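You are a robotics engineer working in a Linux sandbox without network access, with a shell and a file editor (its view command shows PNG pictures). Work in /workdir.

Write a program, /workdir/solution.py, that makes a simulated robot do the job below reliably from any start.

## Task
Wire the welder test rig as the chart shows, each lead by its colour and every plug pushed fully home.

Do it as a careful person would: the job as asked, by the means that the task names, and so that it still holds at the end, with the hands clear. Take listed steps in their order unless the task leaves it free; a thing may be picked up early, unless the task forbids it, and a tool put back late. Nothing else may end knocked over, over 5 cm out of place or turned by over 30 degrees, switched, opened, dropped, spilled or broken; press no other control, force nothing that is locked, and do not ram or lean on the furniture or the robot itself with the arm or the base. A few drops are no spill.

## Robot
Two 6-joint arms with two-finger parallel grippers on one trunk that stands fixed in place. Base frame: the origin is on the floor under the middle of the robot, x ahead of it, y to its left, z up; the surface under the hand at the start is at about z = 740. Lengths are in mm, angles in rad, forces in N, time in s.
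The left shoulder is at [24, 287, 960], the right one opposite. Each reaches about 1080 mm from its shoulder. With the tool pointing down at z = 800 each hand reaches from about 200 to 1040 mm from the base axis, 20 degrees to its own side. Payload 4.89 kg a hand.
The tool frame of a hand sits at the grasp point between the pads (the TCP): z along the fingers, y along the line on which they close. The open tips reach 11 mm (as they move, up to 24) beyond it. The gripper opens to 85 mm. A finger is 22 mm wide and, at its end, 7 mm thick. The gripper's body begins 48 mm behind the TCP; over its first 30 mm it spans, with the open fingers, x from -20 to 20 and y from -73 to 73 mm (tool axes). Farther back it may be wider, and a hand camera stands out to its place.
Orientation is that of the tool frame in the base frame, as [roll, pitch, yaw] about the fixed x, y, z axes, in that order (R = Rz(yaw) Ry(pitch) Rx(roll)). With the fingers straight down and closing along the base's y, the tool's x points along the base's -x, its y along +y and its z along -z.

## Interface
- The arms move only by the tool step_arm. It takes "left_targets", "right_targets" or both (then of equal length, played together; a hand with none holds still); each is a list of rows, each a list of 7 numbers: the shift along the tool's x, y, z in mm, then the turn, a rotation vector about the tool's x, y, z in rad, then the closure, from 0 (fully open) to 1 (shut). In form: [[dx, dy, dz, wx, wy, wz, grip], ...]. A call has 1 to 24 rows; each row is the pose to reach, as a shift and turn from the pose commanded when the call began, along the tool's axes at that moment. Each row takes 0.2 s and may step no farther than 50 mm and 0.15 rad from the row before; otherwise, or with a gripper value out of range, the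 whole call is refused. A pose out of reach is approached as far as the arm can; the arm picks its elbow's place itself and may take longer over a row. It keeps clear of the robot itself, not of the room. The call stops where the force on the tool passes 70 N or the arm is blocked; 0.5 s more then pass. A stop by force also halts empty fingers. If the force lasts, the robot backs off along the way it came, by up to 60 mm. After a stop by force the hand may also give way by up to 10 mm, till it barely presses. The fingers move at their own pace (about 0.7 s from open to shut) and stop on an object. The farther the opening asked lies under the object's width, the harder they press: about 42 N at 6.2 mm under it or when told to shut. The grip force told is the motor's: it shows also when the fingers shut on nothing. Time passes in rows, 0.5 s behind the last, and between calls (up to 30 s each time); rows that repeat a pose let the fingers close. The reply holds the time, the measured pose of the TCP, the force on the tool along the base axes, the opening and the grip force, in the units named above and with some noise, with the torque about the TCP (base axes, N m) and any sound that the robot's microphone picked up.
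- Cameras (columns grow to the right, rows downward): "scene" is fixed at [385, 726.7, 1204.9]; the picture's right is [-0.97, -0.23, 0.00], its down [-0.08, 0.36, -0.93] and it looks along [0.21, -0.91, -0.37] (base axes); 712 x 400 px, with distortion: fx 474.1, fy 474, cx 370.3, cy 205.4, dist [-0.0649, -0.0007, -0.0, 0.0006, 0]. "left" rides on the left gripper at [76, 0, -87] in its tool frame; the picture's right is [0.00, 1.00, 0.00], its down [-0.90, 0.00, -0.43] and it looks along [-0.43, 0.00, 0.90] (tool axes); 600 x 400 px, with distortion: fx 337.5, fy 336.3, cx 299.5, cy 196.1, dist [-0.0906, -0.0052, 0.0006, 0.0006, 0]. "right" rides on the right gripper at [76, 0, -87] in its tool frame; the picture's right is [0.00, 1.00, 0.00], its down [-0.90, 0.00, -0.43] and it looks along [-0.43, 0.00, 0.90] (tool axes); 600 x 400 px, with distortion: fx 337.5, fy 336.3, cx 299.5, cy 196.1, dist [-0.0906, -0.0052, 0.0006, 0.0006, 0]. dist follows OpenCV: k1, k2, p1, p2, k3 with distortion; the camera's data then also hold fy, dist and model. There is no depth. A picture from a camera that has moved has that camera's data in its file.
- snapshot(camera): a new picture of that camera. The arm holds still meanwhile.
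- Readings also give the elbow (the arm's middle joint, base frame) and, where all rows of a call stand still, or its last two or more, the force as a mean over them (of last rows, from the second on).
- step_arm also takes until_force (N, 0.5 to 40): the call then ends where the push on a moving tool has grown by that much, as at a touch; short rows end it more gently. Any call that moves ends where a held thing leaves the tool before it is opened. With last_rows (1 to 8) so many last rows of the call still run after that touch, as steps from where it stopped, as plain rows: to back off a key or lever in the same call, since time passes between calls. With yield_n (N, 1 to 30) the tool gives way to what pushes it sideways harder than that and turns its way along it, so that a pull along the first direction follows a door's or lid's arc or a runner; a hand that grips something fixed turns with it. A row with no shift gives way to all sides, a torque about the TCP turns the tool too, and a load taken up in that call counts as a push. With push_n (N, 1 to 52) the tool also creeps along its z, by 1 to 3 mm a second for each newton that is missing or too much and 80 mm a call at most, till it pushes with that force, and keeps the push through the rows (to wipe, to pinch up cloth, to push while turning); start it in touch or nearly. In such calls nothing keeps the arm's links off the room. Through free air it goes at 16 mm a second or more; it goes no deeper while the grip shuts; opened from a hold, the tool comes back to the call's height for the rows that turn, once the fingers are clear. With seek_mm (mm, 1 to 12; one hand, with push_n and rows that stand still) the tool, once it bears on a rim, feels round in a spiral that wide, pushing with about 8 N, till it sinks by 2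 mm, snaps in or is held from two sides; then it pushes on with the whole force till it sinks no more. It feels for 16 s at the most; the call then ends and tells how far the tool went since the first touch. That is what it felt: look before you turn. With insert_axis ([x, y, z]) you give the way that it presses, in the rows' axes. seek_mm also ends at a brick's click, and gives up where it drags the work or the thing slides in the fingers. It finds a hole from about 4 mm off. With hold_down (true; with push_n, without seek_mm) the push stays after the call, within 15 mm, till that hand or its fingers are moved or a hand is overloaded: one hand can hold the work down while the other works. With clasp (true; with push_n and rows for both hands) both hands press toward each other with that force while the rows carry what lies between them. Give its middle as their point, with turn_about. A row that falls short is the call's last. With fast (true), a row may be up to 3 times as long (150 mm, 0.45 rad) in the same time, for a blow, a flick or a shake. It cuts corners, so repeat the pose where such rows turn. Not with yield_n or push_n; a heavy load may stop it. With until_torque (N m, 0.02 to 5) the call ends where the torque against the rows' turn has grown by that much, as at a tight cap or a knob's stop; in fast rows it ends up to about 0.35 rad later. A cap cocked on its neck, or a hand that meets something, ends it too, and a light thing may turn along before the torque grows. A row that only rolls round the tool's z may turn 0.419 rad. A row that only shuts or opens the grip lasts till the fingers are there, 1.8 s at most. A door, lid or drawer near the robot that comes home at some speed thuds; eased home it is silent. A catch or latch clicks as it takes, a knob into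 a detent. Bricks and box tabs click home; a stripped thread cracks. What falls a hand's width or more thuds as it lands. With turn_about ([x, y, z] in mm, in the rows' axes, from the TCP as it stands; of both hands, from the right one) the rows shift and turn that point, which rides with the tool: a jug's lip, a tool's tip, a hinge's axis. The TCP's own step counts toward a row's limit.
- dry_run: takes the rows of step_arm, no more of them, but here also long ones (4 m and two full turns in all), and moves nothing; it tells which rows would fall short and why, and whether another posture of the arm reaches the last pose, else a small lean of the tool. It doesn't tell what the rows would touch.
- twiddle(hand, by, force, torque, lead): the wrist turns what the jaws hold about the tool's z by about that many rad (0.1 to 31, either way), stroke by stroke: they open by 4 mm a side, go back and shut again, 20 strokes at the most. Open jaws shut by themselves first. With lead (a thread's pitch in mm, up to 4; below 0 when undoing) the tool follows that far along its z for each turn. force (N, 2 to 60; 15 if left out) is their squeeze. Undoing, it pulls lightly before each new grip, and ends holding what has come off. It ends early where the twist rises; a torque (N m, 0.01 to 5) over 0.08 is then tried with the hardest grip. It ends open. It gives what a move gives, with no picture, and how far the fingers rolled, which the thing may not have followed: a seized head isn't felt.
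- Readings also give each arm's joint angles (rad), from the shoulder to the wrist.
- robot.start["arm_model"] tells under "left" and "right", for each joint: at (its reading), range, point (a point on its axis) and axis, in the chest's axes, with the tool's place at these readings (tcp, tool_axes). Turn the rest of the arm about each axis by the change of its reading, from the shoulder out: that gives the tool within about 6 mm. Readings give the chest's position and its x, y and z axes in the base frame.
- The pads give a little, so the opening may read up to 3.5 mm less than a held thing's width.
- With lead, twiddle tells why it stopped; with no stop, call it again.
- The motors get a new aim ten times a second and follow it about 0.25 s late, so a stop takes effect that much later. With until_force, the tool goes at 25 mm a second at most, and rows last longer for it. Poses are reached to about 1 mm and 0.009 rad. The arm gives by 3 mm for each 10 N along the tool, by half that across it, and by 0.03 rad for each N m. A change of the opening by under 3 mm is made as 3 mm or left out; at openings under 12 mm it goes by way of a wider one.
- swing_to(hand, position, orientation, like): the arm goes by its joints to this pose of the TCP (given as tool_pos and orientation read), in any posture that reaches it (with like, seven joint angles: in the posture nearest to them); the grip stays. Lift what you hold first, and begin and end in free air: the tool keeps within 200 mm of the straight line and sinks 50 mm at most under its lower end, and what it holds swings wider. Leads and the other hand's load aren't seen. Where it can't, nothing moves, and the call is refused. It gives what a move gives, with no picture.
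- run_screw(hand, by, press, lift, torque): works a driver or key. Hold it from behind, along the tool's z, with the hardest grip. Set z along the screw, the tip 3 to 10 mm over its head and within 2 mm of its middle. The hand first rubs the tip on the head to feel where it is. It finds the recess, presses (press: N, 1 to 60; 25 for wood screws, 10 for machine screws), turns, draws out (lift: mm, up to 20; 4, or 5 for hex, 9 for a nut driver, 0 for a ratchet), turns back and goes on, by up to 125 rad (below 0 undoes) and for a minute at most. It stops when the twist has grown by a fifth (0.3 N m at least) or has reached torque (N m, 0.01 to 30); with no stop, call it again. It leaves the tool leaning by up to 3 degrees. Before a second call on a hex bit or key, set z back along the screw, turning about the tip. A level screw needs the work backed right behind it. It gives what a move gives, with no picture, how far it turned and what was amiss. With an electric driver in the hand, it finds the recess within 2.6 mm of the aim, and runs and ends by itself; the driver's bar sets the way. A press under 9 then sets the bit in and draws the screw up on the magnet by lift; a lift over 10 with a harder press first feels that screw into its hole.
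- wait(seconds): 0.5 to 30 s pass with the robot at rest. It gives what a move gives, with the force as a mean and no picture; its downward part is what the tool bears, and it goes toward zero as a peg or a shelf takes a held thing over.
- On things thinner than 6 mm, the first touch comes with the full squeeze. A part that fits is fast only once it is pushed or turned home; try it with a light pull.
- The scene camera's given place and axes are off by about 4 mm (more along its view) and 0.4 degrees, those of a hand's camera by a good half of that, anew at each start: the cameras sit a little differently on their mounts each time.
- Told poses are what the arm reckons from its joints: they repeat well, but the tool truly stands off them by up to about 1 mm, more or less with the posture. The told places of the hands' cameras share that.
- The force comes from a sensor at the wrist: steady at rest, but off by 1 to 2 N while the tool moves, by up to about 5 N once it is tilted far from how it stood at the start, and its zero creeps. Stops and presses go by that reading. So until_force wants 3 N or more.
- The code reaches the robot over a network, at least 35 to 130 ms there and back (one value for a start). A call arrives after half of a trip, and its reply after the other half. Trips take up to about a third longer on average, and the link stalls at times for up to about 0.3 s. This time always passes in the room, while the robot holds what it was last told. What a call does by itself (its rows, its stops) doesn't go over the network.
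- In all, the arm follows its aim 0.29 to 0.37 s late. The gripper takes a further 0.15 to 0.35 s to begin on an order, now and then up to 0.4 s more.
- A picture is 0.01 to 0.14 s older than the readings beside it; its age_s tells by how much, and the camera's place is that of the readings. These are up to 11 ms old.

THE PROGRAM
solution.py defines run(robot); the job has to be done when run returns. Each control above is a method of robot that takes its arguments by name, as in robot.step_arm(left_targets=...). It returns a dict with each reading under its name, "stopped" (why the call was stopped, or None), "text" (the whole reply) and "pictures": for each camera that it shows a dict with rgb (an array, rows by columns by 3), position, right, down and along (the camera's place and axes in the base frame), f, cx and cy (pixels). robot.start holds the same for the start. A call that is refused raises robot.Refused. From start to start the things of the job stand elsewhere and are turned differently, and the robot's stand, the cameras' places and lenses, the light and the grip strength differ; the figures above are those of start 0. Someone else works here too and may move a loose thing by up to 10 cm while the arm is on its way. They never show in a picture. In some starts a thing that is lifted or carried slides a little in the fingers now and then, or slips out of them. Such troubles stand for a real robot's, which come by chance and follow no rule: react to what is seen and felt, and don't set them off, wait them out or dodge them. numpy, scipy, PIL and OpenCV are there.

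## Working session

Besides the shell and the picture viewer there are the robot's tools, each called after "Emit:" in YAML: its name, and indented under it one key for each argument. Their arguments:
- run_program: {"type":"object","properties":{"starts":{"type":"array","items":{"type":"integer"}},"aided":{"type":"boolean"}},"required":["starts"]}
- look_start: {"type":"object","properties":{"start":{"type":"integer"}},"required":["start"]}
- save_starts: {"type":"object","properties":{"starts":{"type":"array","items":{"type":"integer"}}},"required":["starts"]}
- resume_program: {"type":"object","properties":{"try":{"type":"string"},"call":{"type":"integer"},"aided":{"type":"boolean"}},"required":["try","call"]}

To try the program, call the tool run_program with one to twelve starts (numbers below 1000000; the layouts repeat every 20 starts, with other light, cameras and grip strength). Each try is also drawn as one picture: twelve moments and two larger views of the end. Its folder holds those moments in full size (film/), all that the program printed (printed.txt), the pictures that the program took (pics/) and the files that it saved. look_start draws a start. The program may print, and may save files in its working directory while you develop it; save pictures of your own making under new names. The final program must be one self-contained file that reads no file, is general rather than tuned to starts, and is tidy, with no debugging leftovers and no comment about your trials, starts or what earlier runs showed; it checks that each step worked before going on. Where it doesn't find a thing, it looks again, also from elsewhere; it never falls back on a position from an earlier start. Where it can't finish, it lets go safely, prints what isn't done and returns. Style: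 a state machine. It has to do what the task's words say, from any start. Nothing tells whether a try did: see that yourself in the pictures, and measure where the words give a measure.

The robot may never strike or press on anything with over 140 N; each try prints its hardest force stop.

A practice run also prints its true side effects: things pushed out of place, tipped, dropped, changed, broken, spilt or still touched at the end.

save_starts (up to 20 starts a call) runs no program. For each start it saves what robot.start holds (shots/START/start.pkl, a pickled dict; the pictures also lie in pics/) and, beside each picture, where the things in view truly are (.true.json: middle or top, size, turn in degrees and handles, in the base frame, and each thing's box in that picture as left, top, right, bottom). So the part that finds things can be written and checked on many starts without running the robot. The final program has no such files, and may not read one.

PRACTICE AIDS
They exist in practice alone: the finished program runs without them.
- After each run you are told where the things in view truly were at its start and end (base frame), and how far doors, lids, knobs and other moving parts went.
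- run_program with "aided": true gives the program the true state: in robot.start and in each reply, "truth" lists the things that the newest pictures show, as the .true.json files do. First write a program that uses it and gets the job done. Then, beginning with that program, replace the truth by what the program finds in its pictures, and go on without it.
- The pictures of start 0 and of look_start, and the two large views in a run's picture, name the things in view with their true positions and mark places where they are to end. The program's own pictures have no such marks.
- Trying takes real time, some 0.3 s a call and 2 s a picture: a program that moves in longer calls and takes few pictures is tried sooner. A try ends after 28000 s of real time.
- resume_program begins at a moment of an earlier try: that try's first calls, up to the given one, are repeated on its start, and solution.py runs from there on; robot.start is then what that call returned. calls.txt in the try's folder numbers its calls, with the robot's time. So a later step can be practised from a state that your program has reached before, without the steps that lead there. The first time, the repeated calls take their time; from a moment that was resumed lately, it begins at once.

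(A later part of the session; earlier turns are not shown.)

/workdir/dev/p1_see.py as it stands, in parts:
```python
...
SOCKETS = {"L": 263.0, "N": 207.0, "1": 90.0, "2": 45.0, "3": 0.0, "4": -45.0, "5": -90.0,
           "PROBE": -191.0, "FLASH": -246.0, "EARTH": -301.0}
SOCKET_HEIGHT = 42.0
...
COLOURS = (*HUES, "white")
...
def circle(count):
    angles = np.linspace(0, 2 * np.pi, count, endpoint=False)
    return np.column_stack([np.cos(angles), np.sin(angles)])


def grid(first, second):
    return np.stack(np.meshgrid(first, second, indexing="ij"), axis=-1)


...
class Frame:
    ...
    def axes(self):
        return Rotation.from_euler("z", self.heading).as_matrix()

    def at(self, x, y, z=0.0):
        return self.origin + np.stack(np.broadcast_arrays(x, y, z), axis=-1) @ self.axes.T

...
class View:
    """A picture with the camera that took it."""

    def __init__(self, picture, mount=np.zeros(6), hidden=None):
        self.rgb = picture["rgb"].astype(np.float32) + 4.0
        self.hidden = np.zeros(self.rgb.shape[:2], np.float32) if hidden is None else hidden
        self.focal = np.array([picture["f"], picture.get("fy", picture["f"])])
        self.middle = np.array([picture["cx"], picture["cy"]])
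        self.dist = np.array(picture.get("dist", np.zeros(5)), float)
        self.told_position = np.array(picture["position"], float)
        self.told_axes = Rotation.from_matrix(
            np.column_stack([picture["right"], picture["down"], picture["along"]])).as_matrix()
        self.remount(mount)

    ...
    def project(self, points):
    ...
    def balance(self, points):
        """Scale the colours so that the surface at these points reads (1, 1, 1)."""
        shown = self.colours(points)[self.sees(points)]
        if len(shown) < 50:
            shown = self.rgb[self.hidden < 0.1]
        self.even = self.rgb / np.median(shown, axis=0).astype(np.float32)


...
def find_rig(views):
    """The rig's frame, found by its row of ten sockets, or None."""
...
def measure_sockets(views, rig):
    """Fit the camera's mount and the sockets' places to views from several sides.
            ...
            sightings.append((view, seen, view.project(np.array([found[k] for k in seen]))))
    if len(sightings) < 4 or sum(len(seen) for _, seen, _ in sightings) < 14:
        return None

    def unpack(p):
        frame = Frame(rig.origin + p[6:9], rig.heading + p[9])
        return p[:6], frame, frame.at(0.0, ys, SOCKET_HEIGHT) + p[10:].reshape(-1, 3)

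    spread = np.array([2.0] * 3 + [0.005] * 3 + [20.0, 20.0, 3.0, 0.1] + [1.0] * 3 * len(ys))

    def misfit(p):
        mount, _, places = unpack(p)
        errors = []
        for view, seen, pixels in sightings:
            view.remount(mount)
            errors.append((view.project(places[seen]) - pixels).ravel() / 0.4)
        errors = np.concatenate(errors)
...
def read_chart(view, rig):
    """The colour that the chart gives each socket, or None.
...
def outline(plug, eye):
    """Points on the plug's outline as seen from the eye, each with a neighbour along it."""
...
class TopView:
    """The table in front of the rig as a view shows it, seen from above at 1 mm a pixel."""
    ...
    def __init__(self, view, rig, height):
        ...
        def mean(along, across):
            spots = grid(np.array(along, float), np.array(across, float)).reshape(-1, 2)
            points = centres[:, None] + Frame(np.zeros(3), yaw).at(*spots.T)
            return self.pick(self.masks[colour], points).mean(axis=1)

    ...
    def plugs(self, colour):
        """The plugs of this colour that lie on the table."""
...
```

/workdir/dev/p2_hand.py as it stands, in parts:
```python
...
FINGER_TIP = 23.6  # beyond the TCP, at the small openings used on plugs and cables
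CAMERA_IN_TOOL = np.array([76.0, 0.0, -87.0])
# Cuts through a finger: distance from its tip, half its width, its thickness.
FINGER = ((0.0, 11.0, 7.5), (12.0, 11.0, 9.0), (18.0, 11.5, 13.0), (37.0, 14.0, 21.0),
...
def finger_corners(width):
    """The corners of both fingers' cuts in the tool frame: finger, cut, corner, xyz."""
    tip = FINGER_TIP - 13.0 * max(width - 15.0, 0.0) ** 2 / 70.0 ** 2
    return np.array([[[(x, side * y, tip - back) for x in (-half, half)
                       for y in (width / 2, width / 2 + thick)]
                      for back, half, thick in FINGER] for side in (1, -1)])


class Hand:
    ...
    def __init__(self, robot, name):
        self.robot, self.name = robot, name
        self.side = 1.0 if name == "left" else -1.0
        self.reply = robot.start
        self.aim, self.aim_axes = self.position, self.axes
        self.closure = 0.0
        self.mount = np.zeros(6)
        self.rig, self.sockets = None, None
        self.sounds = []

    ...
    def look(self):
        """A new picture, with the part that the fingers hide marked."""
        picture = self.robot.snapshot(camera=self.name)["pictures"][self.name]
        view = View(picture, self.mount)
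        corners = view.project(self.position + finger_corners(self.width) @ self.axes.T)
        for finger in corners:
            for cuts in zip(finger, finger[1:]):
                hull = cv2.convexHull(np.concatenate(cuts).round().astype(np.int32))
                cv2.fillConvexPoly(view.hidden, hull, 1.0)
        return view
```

```bash
cd /workdir
cat > dev/t3.py <<'EOF'
import sys,pickle,time;sys.path.insert(0,'dev')
import p1_see
from p1_see import *
np.set_printoptions(precision=2,suppress=True,linewidth=200)
ls=p1_see.least_squares
last={}
def spy(*a,**k):
    r=ls(*a,**k); last['r']=r; return r
p1_see.least_squares=spy
for s in (22,27,28):
    S=pickle.load(open(f'runs/008_start{s}/shots.pkl','rb'))
    rig0=find_rig([View(x[1]) for x in S[:2]])
    print(s,read_chart([View(x[1]) for x in S if x[5]=='chart'][0],rig0) is not None)
    for h in ('left','right'):
        V=[View(x[1]) for x in S if x[0]==h and x[5]=='cal']
        t=time.time(); mount,rig,so=measure_sockets(V,rig0)
        r=last['r']; n=len(r.fun)-40
        cov=np.linalg.inv(r.jac.T@r.jac)
        print(h,'n',n//2,'rms px',(np.sqrt(np.mean(r.fun[:n]**2))*0.4).round(2),'mount',mount[:3],np.degrees(mount[3:]),'sd',np.sqrt(np.diag(cov))[:3],'rig',rig.origin,round(rig.heading,4),round(time.time()-t,1))
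        print('    ',[ (v-rig.at(0,SOCKETS[k],42)).round(1).tolist() for k,v in so.items()][::2])
        x=[x for x in S if x[0]==h and x[5]=='table'][0]
        v=View(x[1],mount); g=grid(np.arange(-250.,-10,5),np.arange(-380.,380,5)); v.balance(rig.at(g[...,0],g[...,1]))
        top=TopView(v,rig,7.5); out=[]
        truth=[x for x in x[4] if 'plug' in x['name']]
        for c in COLOURS:
            for p in top.plugs(c):
                tr=[x for x in truth if x['name'].startswith(c)]
                b=min(tr,key=lambda x:np.linalg.norm(p.centre-x['centre'])) if tr else None
                out.append(f"{c[0]}{(p.centre-b['centre']).round(1)}" if b else f'{c} FALSE {p.centre} {p.support:.2f}')
        print('    ',' '.join(out))
EOF
python3 dev/t3.py
```

```text
22 True
left n 32 rms px 0.11 mount [0.45 0.63 2.26] [-0.16  0.12  0.07] sd [0.44 0.39 0.31] rig [ 694.11 -123.49  739.01] -0.0005 0.3
     [[0.1, 0.1, -0.4], [-0.1, -0.0, 0.1], [-0.2, 0.1, 0.2], [0.0, -0.1, 0.2], [0.0, 0.0, 0.0]]
     r[-2.4 -3.5 -0.6] r[-2.1 -3.8 -1.5] y[-1.7 -3.5 -0.6] b[-2.2 -2.4 -0.5] b[-2.7 -2.3 -0.5] w[-2.4 -3.3 -0.6] w[-2.4 -2.8 -0.6]
right n 35 rms px 0.15 mount [ 2.72 -1.44 -1.1 ] [-0.39  0.03 -0.11] sd [0.41 0.36 0.28] rig [ 695.13 -119.92  739.85] -0.0008 0.3
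     [[0.0, 0.0, 0.0], [0.0, 0.0, 0.0], [0.1, -0.4, -0.1], [0.1, -0.5, -0.0], [0.1, 0.6, -0.0]]
     r[-1.3 -0.4  0.3] y[-0.5 -0.   0.2] y[-1.4  0.   0.2] g[-1.1 -0.9  0.2] g[-0.8 -0.4  0.2] w[-1.1  0.5  0.2] w[13.3  6.   0.4]
27 True
left n 31 rms px 0.19 mount [ 1.16  0.61 -1.99] [-0.03 -0.01  0.01] sd [0.47 0.41 0.33] rig [842.08 -19.45 739.64] -0.0016 0.3
     [[-0.1, -0.1, 0.4], [0.0, -0.0, 0.0], [-0.2, 0.1, -0.1], [0.1, 0.2, -0.2], [0.0, 0.0, 0.0]]
     r[-4.4  0.  -0. ] r[-4.  -0.2  0. ] y[-4.5  0.5  0.1] b[-4.1  0.6  0.1] b[-4.5  0.1 -0.9] w[-4.5  0.5  0. ]
right n 35 rms px 0.16 mount [-0.13 -2.71  9.79] [-0.19 -0.15 -0.19] sd [0.4  0.34 0.26] rig [843.87 -19.47 739.29] 0.0012 0.3
     [[0.0, 0.0, 0.0], [0.0, 0.0, 0.0], [-0.2, -1.1, 0.2], [-0.2, -0.6, 0.2], [0.1, 1.1, -0.2]]
     r[-1.6  0.8 -0.3] y[-1.3  0.5 -0.4] y[-1.4  0.6 -0.3] g[-1.3  1.2 -0.3] g[-1.6  1.2 -0.3] w[-2.   1.4 -0.4] w[-1.4  1.2 -0.3]
28 True
left n 33 rms px 0.18 mount [ 0.9  -0.82 -0.86] [-0.07  0.06  0.03] sd [0.43 0.37 0.3 ] rig [894.92 -68.99 740.37] -0.0016 0.3
     [[-0.1, 0.4, 0.2], [0.1, -0.0, 0.0], [-0.2, 0.0, -0.0], [-0.1, -0.1, 0.1], [0.0, 0.0, 0.0]]
     r[-1.8  1.3  0.8] r[-1.6  1.1  0.8] b[-0.7  2.9  0.8] b[-0.9  2.2  0.8] w[-1.4  0.8  0.8] w[-1.7  1.6  0.8]
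right n 35 rms px 0.12 mount [-0.11  0.04 -3.34] [ 0.07 -0.08 -0.08] sd [0.41 0.37 0.28] rig [894.07 -69.27 739.27] 0.0013 0.3
     [[0.0, 0.0, 0.0], [0.0, 0.0, 0.0], [-0.0, -0.5, 0.2], [-0.0, -0.3, 0.1], [0.1, 0.5, -0.3]]
     r[-2.8  1.6 -0.4] r[-2.4  1.4 -0.4] y[-2.5 -0.2 -0.3] y[-2.4  0.5 -0.3] g[-2.6  0.6 -0.4] g[-9.  -0.5 -0.3] w[-2.4  1.6 -0.3] w[-2.3  1.3 -0.3]
```

```bash
cd /workdir; sed -i 's/"PROBE": -191.0, "FLASH": -246.0, "EARTH": -301.0/"PROBE": -190.0, "FLASH": -245.0, "EARTH": -300.0/' dev/p1_see.py; cat > dev/t4.py <<'EOF'
import sys,pickle,time
exec(open('dev/p1_see.py').read()+open('dev/p2_hand.py').read())
ims=[];ims2=[]
for s in (22,27,28):
    S=pickle.load(open(f'runs/008_start{s}/shots.pkl','rb'))
    rig0=find_rig([View(x[1]) for x in S[:2]])
    for h in ('left','right'):
        V=[View(x[1]) for x in S if x[0]==h and x[5]=='cal']
        mount,rig,so=measure_sockets(V,rig0)
        x=[x for x in S if x[0]==h and x[5]=='table'][0]
        v=View(x[1],mount)
        k=4
        im=cv2.resize(x[1]['rgb'][:,:,::-1],None,fx=k,fy=k,interpolation=cv2.INTER_CUBIC)
        im=(255*(im/255.)**0.6).astype(np.uint8)
        c=v.project(x[2]+finger_corners(x[6])@x[3].T)
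        for p in c.reshape(-1,2): cv2.circle(im,tuple(((p+0.5)*k).astype(int)),3,(0,0,255),-1)
        ims.append(np.hstack([im[230*k:340*k,120*k:200*k],im[230*k:340*k,400*k:480*k]]))
        if h=='right' and s in (22,28):
            g=grid(np.arange(-250.,-10,5),np.arange(-380.,380,5)); v.balance(rig.at(g[...,0],g[...,1]))
            top=TopView(v,rig,7.5); im=x[1]['rgb'][:,:,::-1].copy()
            for c in COLOURS:
                for p in top.plugs(c):
                    for q in v.project(outline(p,v.position)[0]): im[int(round(q[1])),min(599,int(round(q[0])))]=(255,0,255)
            ims2.append(im)
cv2.imwrite('tmp/b.png',np.vstack([np.hstack(ims[i:i+2]) for i in (0,2,4)]))
cv2.imwrite('tmp/a.png',np.hstack(ims2))
EOF
python3 dev/t4.py
```

```text
(no output)
```

View /workdir/tmp/b.png

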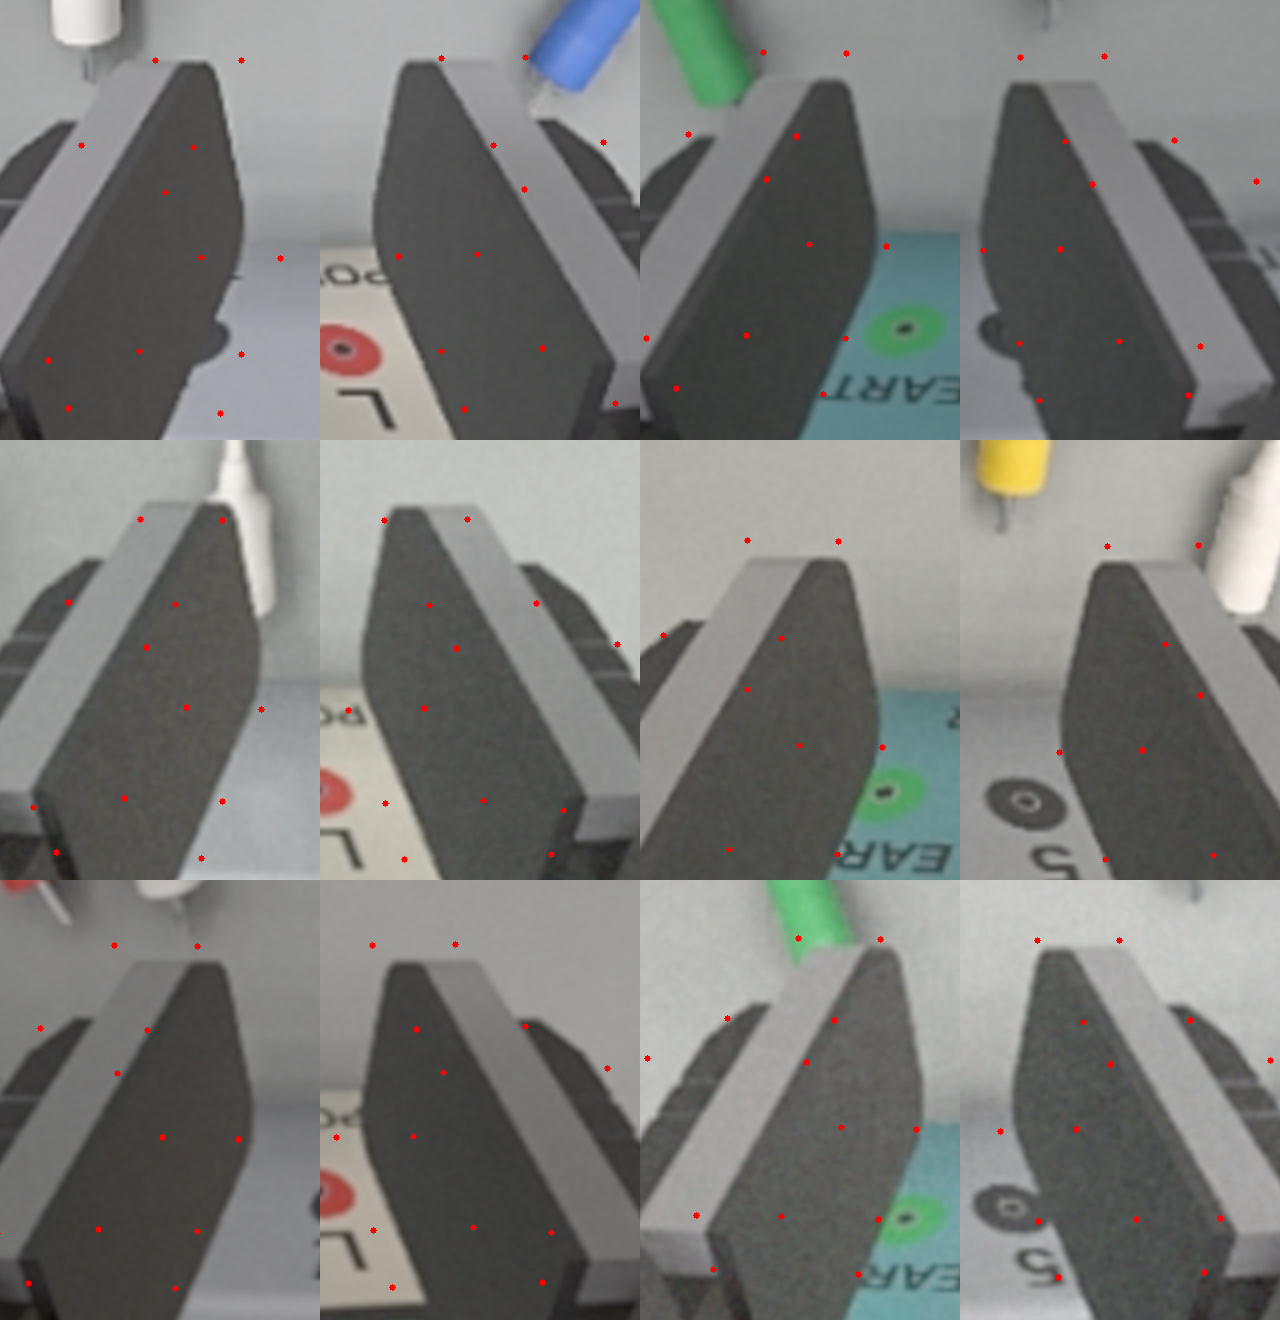

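View /workdir/tmp/a.png

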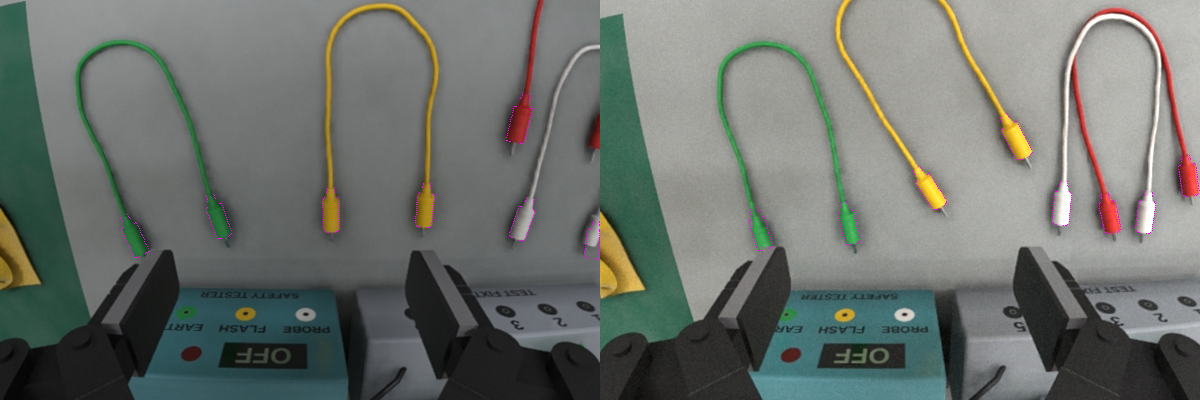

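```bash
cd /workdir; cat > dev/t5.py <<'EOF'
import sys,pickle,time
exec(open('dev/p1_see.py').read()+open('dev/p2_hand.py').read())
np.set_printoptions(precision=2,suppress=True,linewidth=200)
nom=np.column_stack([[0,1,0],[-0.9025,0,-0.4305],[-0.4305,0,0.9025]])
for s in (22,27):
    S=pickle.load(open(f'runs/008_start{s}/shots.pkl','rb'))
    for h in ('left','right'):
        print(s,h, S[0][1]['f'],S[0][1]['cx'],S[0][1]['cy'],S[0][1]['dist'])
        for x in S:
            if x[0]==h:
                v=View(x[1]); print('  ',x[5],(v.position-x[2])@x[3],np.degrees(Rotation.from_matrix(nom.T@x[3].T@v.axes).as_rotvec()))
EOF
python3 dev/t5.py
```

```text
22 left 337.5 299.5 196.1 [-0.09 -0.01  0.    0.    0.  ]
   rig [ 77.02  -2.81 -86.53] [ 0.04  0.   -0.03]
   cal [ 77.23  -2.56 -86.54] [-0.06 -0.07 -0.09]
   cal [ 75.11  -2.63 -85.61] [-0.    0.02 -0.01]
   cal [ 78.09  -1.55 -87.23] [ 0.09 -0.06 -0.05]
   cal [ 77.12  -2.58 -87.09] [-0.02 -0.01 -0.04]
   cal [ 76.31  -2.5  -85.97] [-0.03 -0.04 -0.06]
   cal [ 76.6   -2.44 -86.4 ] [0.02 0.02 0.04]
   cal [ 76.7   -2.57 -86.54] [-0.05 -0.04  0.02]
   table [ 76.58  -2.46 -85.88] [-0.05  0.01  0.01]
   chart [ 76.98  -2.48 -87.49] [-0.05 -0.08 -0.03]
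22 right 337.5 299.5 196.1 [-0.09 -0.01  0.    0.    0.  ]
   rig [ 75.07  -0.21 -86.03] [ 0.13  0.06 -0.01]
   cal [ 75.45  -0.31 -85.99] [-0.02  0.02 -0.05]
   cal [ 75.37   0.21 -86.31] [-0.01  0.04 -0.1 ]
   cal [ 75.45  -0.51 -86.01] [ 0.06 -0.06 -0.01]
   cal [ 75.69  -0.15 -86.06] [-0.01 -0.05 -0.03]
   cal [ 75.07  -0.27 -86.51] [ 0.03 -0.06  0.  ]
   cal [ 75.31  -0.13 -86.35] [ 0.05 -0.01  0.03]
   cal [ 75.19   0.26 -86.01] [ 0.04 -0.1   0.01]
   table [ 74.82  -0.35 -86.53] [ 0.04 -0.03 -0.09]
27 left 337.5 299.5 196.1 [-0.09 -0.01  0.    0.    0.  ]
   rig [ 78.64   0.76 -87.74] [-0.02  0.01  0.01]
   cal [ 78.48   0.21 -87.38] [-0.02  0.06 -0.02]
   cal [ 78.43  -0.86 -87.51] [-0.04 -0.03  0.04]
   cal [ 77.87   1.95 -86.89] [-0.01  0.03  0.07]
   cal [ 77.79   0.25 -88.33] [-0.06  0.12  0.04]
   cal [ 78.43   0.57 -86.29] [-0.   -0.01 -0.06]
   cal [ 78.48   0.18 -87.  ] [0.   0.08 0.01]
   cal [ 78.21   0.28 -86.82] [0.01 0.08 0.02]
   table [ 78.48   0.26 -85.77] [0.01 0.03 0.03]
   chart [ 77.76   0.54 -89.07] [ 0.04 -0.01  0.03]
27 right 337.5 299.5 196.1 [-0.09 -0.01  0.    0.    0.  ]
   rig [ 76.27  -0.34 -86.31] [ 0.18 -0.01 -0.03]
   cal [ 76.19  -0.78 -86.18] [0.02 0.13 0.05]
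   cal [ 75.61  -0.6  -86.21] [0.07 0.   0.04]
   cal [ 76.29  -0.24 -86.74] [ 0.07  0.02 -0.02]
   cal [ 76.12  -0.87 -86.49] [0.03 0.04 0.02]
   cal [ 76.08  -0.8  -86.45] [-0.04  0.08  0.01]
   cal [ 76.05  -0.73 -86.46] [-0.02  0.12  0.02]
   cal [ 76.02  -0.66 -86.55] [-0.04  0.06  0.02]
   table [ 75.63  -0.82 -86.55] [ 0.06  0.07 -0.07]
```

```bash
cd /workdir; cat > dev/t5.py <<'EOF'
import sys,pickle,time
exec(open('dev/p1_see.py').read()+open('dev/p2_hand.py').read())
np.set_printoptions(precision=2,suppress=True,linewidth=200)
nom=np.column_stack([[0,1,0],[-0.9025,0,-0.4305],[-0.4305,0,0.9025]])
for s in (22,27,28):
    S=pickle.load(open(f'runs/008_start{s}/shots.pkl','rb'))
    for h in ('left','right'):
        A=[];b=[];rv=[]
        for x in S:
            if x[0]==h:
                v=View(x[1]); R=v.axes@nom.T; A.append(np.hstack([R,np.eye(3)])); b.append(v.position-x[2]); rv.append(Rotation.from_matrix(x[3].T@R).as_rotvec())
        A=np.vstack(A);b=np.concatenate(b);p=np.linalg.lstsq(A,b,rcond=None)[0]
        r0=(b-A[:,:3]@[76,0,-87]).reshape(-1,3)
        print(s,h,'tool',p[:3],'base',p[3:],'rms',np.std(A@p-b).round(2),'| nominal: d',r0.mean(0),'sd',r0.std(0),'rot',np.degrees(np.mean(rv,0)))
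import glob
for i in range(0,20,2):
    d=pickle.load(open(f'shots/{i}/start.pkl','rb'))
    print(i,[ (d['pictures'][h]['position']-np.array(d[h+'_tool_pos'])-[-76,0,87]).round(1) for h in ('left','right')], d['pictures']['left']['cx'],d['pictures']['left']['dist'][:2],d['pictures']['left']['along'])
EOF
python3 dev/t5.py
```

```text
22 left tool [ 75.56   0.44 -87.22] base [-0.84 -3.05 -1.2 ] rms 0.14 | nominal: d [-0.57 -2.62 -0.83] sd [0.23 0.15 0.16] rot [ 0.03 -0.01 -0.01]
22 right tool [ 75.85  -0.19 -86.87] base [ 0.81  0.   -0.49] rms 0.13 | nominal: d [ 0.98 -0.17 -0.55] sd [0.12 0.14 0.16] rot [ 0.03  0.04 -0.02]
27 left tool [ 75.75  -0.11 -86.94] base [-2.65  0.59 -0.81] rms 0.16 | nominal: d [-2.42  0.48 -0.76] sd [0.17 0.16 0.18] rot [-0.04 -0.01  0.  ]
27 right tool [ 75.92   0.19 -86.8 ] base [ 0.   -0.77 -0.45] rms 0.16 | nominal: d [ 0.14 -0.58 -0.6 ] sd [0.11 0.19 0.2 ] rot [-0.05  0.04 -0.02]
28 left tool [ 75.85   0.23 -87.17] base [-0.08  1.82 -0.77] rms 0.13 | nominal: d [-0.01  2.04 -0.56] sd [0.14 0.12 0.17] rot [-0.07  0.01  0.01]
28 right tool [ 75.73   0.27 -86.99] base [-0.54 -0.   -0.63] rms 0.24 | nominal: d [-0.29  0.25 -0.54] sd [0.17 0.32 0.22] rot [-0.08  0.02  0.01]
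0 [array([ 0.5,  2.9, -1.1]), array([-0.4,  0.2, -0.9])] 299.5 [-0.09 -0.01] [ 0.43 -0.   -0.9 ]
2 [array([ 1.3,  1.8, -0.8]), array([-0.1,  0.4, -0.4])] 299.5 [-0.09 -0.01] [ 0.43 -0.   -0.9 ]
4 [array([ 3.4, -0.5, -1. ]), array([ 0.5,  0.2, -0.5])] 299.5 [-0.09 -0.01] [ 0.43  0.   -0.9 ]
6 [array([ 0.9,  2.3, -0.8]), array([-0.3,  0.1, -0.2])] 299.5 [-0.09 -0.01] [ 0.43  0.   -0.9 ]
8 [array([ 2.5,  0.7, -0.9]), array([ 0.5,  0.6, -0.4])] 299.5 [-0.09 -0.01] [ 0.43  0.   -0.9 ]
10 [array([-0.6, -2.7, -1.2]), array([ 0.9, -0.3, -0.4])] 299.5 [-0.09 -0.01] [ 0.43 -0.   -0.9 ]
12 [array([-0.8,  1.9, -1. ]), array([-0.4, -0.1, -0.3])] 299.5 [-0.09 -0.01] [ 0.43 -0.   -0.9 ]
14 [array([-2.1,  0.7, -0.8]), array([-0.2, -0.8, -0.6])] 299.5 [-0.09 -0.01] [ 0.43  0.   -0.9 ]
16 [array([-2.3, -0.7, -1.2]), array([ 0.4, -0.7, -1. ])] 299.5 [-0.09 -0.01] [ 0.43 -0.   -0.9 ]
18 [array([ 1.8, -2.5, -1.2]), array([ 1. ,  0.3, -0.6])] 299.5 [-0.09 -0.01] [ 0.43 -0.   -0.9 ]
```

```bash
cd /workdir
python3 - <<'EOF'
s=open('dev/p1_see.py').read()
s=s.replace('''    def __init__(self, picture, mount=np.zeros(6), hidden=None):
        self.rgb = picture["rgb"].astype(np.float32) + 4.0
        self.hidden = np.zeros(self.rgb.shape[:2], np.float32) if hidden is None else hidden''','''    def __init__(self, picture, position, mount):
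        self.rgb = picture["rgb"].astype(np.float32) + 4.0
        self.even = None
        self.hidden = np.zeros(self.rgb.shape[:2], np.float32)''')
s=s.replace('''np.array(picture["position"], float)''','position')
s=s.replace("[2.0] * 3 + [0.005] * 3 + [20.0, 20.0, 3.0, 0.1] + [1.0] * 3 * len(ys)","[3.5, 3.5, 6.0] + [0.005] * 3 + [20.0, 20.0, 3.0, 0.1] + [0.7] * 3 * len(ys)")
open('dev/p1_see.py','w').write(s)
s=open('dev/p2_hand.py').read()
s=s.replace("CAMERA_IN_TOOL = np.array([76.0, 0.0, -87.0])\n","")
s=s.replace("        self.mount = np.zeros(6)\n","""        self.camera = (robot.start["pictures"][name]["position"] - self.position) @ self.axes
        self.mount = np.zeros(6)
""")
s=s.replace("CAMERA_IN_TOOL","self.camera").replace("View(picture, self.mount)","View(picture, self.position + self.axes @ self.camera, self.mount)")
open('dev/p2_hand.py','w').write(s)
EOF
cat > dev/t4.py <<'EOF'
import sys,pickle,time
exec(open('dev/p1_see.py').read()+open('dev/p2_hand.py').read())
np.set_printoptions(precision=2,suppress=True,linewidth=200)
def VW(x,m=np.zeros(6)): return View(x[1],x[2]+x[3]@[76,0,-87],m)
ims=[];ims2=[]
for s in (22,27,28):
    S=pickle.load(open(f'runs/008_start{s}/shots.pkl','rb'))
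    rig0=find_rig([VW(x) for x in S[:2]])
    for h in ('left','right'):
        V=[VW(x) for x in S if x[0]==h and x[5]=='cal']
        mount,rig,so=measure_sockets(V,rig0)
        print(s,h,mount[:3],np.degrees(mount[3:]),rig)
        for sub in ([0,1,2,3,4],[1,2,3,4],[1,2,3,5,6]):
            m2,r2,_=measure_sockets([V[i] for i in sub],rig0); print('     ',sub,m2[:3]-mount[:3],r2.origin-rig.origin)
        x=[x for x in S if x[0]==h and x[5]=='table'][0]
        v=VW(x,mount)
        k=4
        im=cv2.resize(x[1]['rgb'][:,:,::-1],None,fx=k,fy=k,interpolation=cv2.INTER_CUBIC)
        im=(255*(im/255.)**0.6).astype(np.uint8)
        c=v.project(x[2]+finger_corners(x[6])@x[3].T)
        for p in c.reshape(-1,2): cv2.circle(im,tuple(((p+0.5)*k).astype(int)),3,(0,0,255),-1)
        ims.append(np.hstack([im[235*k:305*k,130*k:200*k],im[235*k:305*k,400*k:470*k]]))
cv2.imwrite('tmp/b.png',np.vstack([np.hstack(ims[i:i+2]) for i in (0,2,4)]))
EOF
python3 dev/t4.py
```

```text
22 left [0.71 2.   1.87] [-0.05  0.15  0.09] Frame(origin=array([ 695.07, -120.49,  740.63]), heading=np.float64(-0.0005319880317918909))
      [0, 1, 2, 3, 4] [-0.01 -0.02  0.13] [-0.03  0.01 -0.01]
      [1, 2, 3, 4] [0.07 0.01 0.22] [-0.11  0.04  0.3 ]
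      [1, 2, 3, 5, 6] [ 0.2  -0.25 -0.04] [-0.13  0.02  0.07]
22 right [ 3.45 -1.38 -1.29] [-0.41 -0.09 -0.11] Frame(origin=array([ 694.41, -120.06,  740.31]), heading=np.float64(0.0002643482640161312))
      [0, 1, 2, 3, 4] [-0.19  0.12  0.31] [ 0.05 -0.    0.17]
      [1, 2, 3, 4] [-0.4   0.27  0.13] [ 0.06  0.01 -0.06]
      [1, 2, 3, 5, 6] [ 0.06  0.33 -0.05] [ 0.1   0.04 -0.1 ]
27 left [ 1.43  0.94 -1.62] [ 0.08  0.02 -0.06] Frame(origin=array([844.88, -19.49, 739.97]), heading=np.float64(3.9716726355171665e-05))
      [0, 1, 2, 3, 4] [ 0.26 -0.26 -0.08] [ 0.12 -0.06 -0.05]
      [1, 2, 3, 4] [-0.43 -0.14  0.03] [ 0.03 -0.08  0.39]
      [1, 2, 3, 5, 6] [-0.23 -0.46  0.03] [-0.09 -0.03 -0.05]
27 right [-0.2  -2.71 10.28] [-0.13 -0.14 -0.22] Frame(origin=array([843.91, -19.25, 739.22]), heading=np.float64(0.0026828449247845894))
      [0, 1, 2, 3, 4] [ 0.06  0.04 -0.21] [-0.08  0.09  0.06]
      [1, 2, 3, 4] [-0.1   0.09 -0.34] [-0.08  0.09 -0.09]
      [1, 2, 3, 5, 6] [-0.17  0.02 -0.07] [-0.02  0.09 -0.08]
28 left [ 1.31 -0.71 -0.41] [-0.17  0.06  0.06] Frame(origin=array([894.86, -70.4 , 741.43]), heading=np.float64(-0.0015345059272999645))
      [0, 1, 2, 3, 4] [0.12 0.27 0.21] [-0.12 -0.05  0.26]
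      [1, 2, 3, 4] [ 0.18  0.35 -0.09] [-0.01 -0.11  0.06]
      [1, 2, 3, 5, 6] [ 0.03  0.2  -0.41] [-0.03 -0.05  0.12]
28 right [-0.3   0.28 -2.99] [ 0.04 -0.15  0.01] Frame(origin=array([895.19, -70.2 , 739.88]), heading=np.float64(-0.0028343896401106412))
      [0, 1, 2, 3, 4] [-0.24  0.24 -0.11] [0.12 0.   0.03]
      [1, 2, 3, 4] [-0.31  0.24 -0.07] [0.11 0.01 0.09]
      [1, 2, 3, 5, 6] [ 0.27 -0.18 -0.08] [0.1  0.08 0.06]
```

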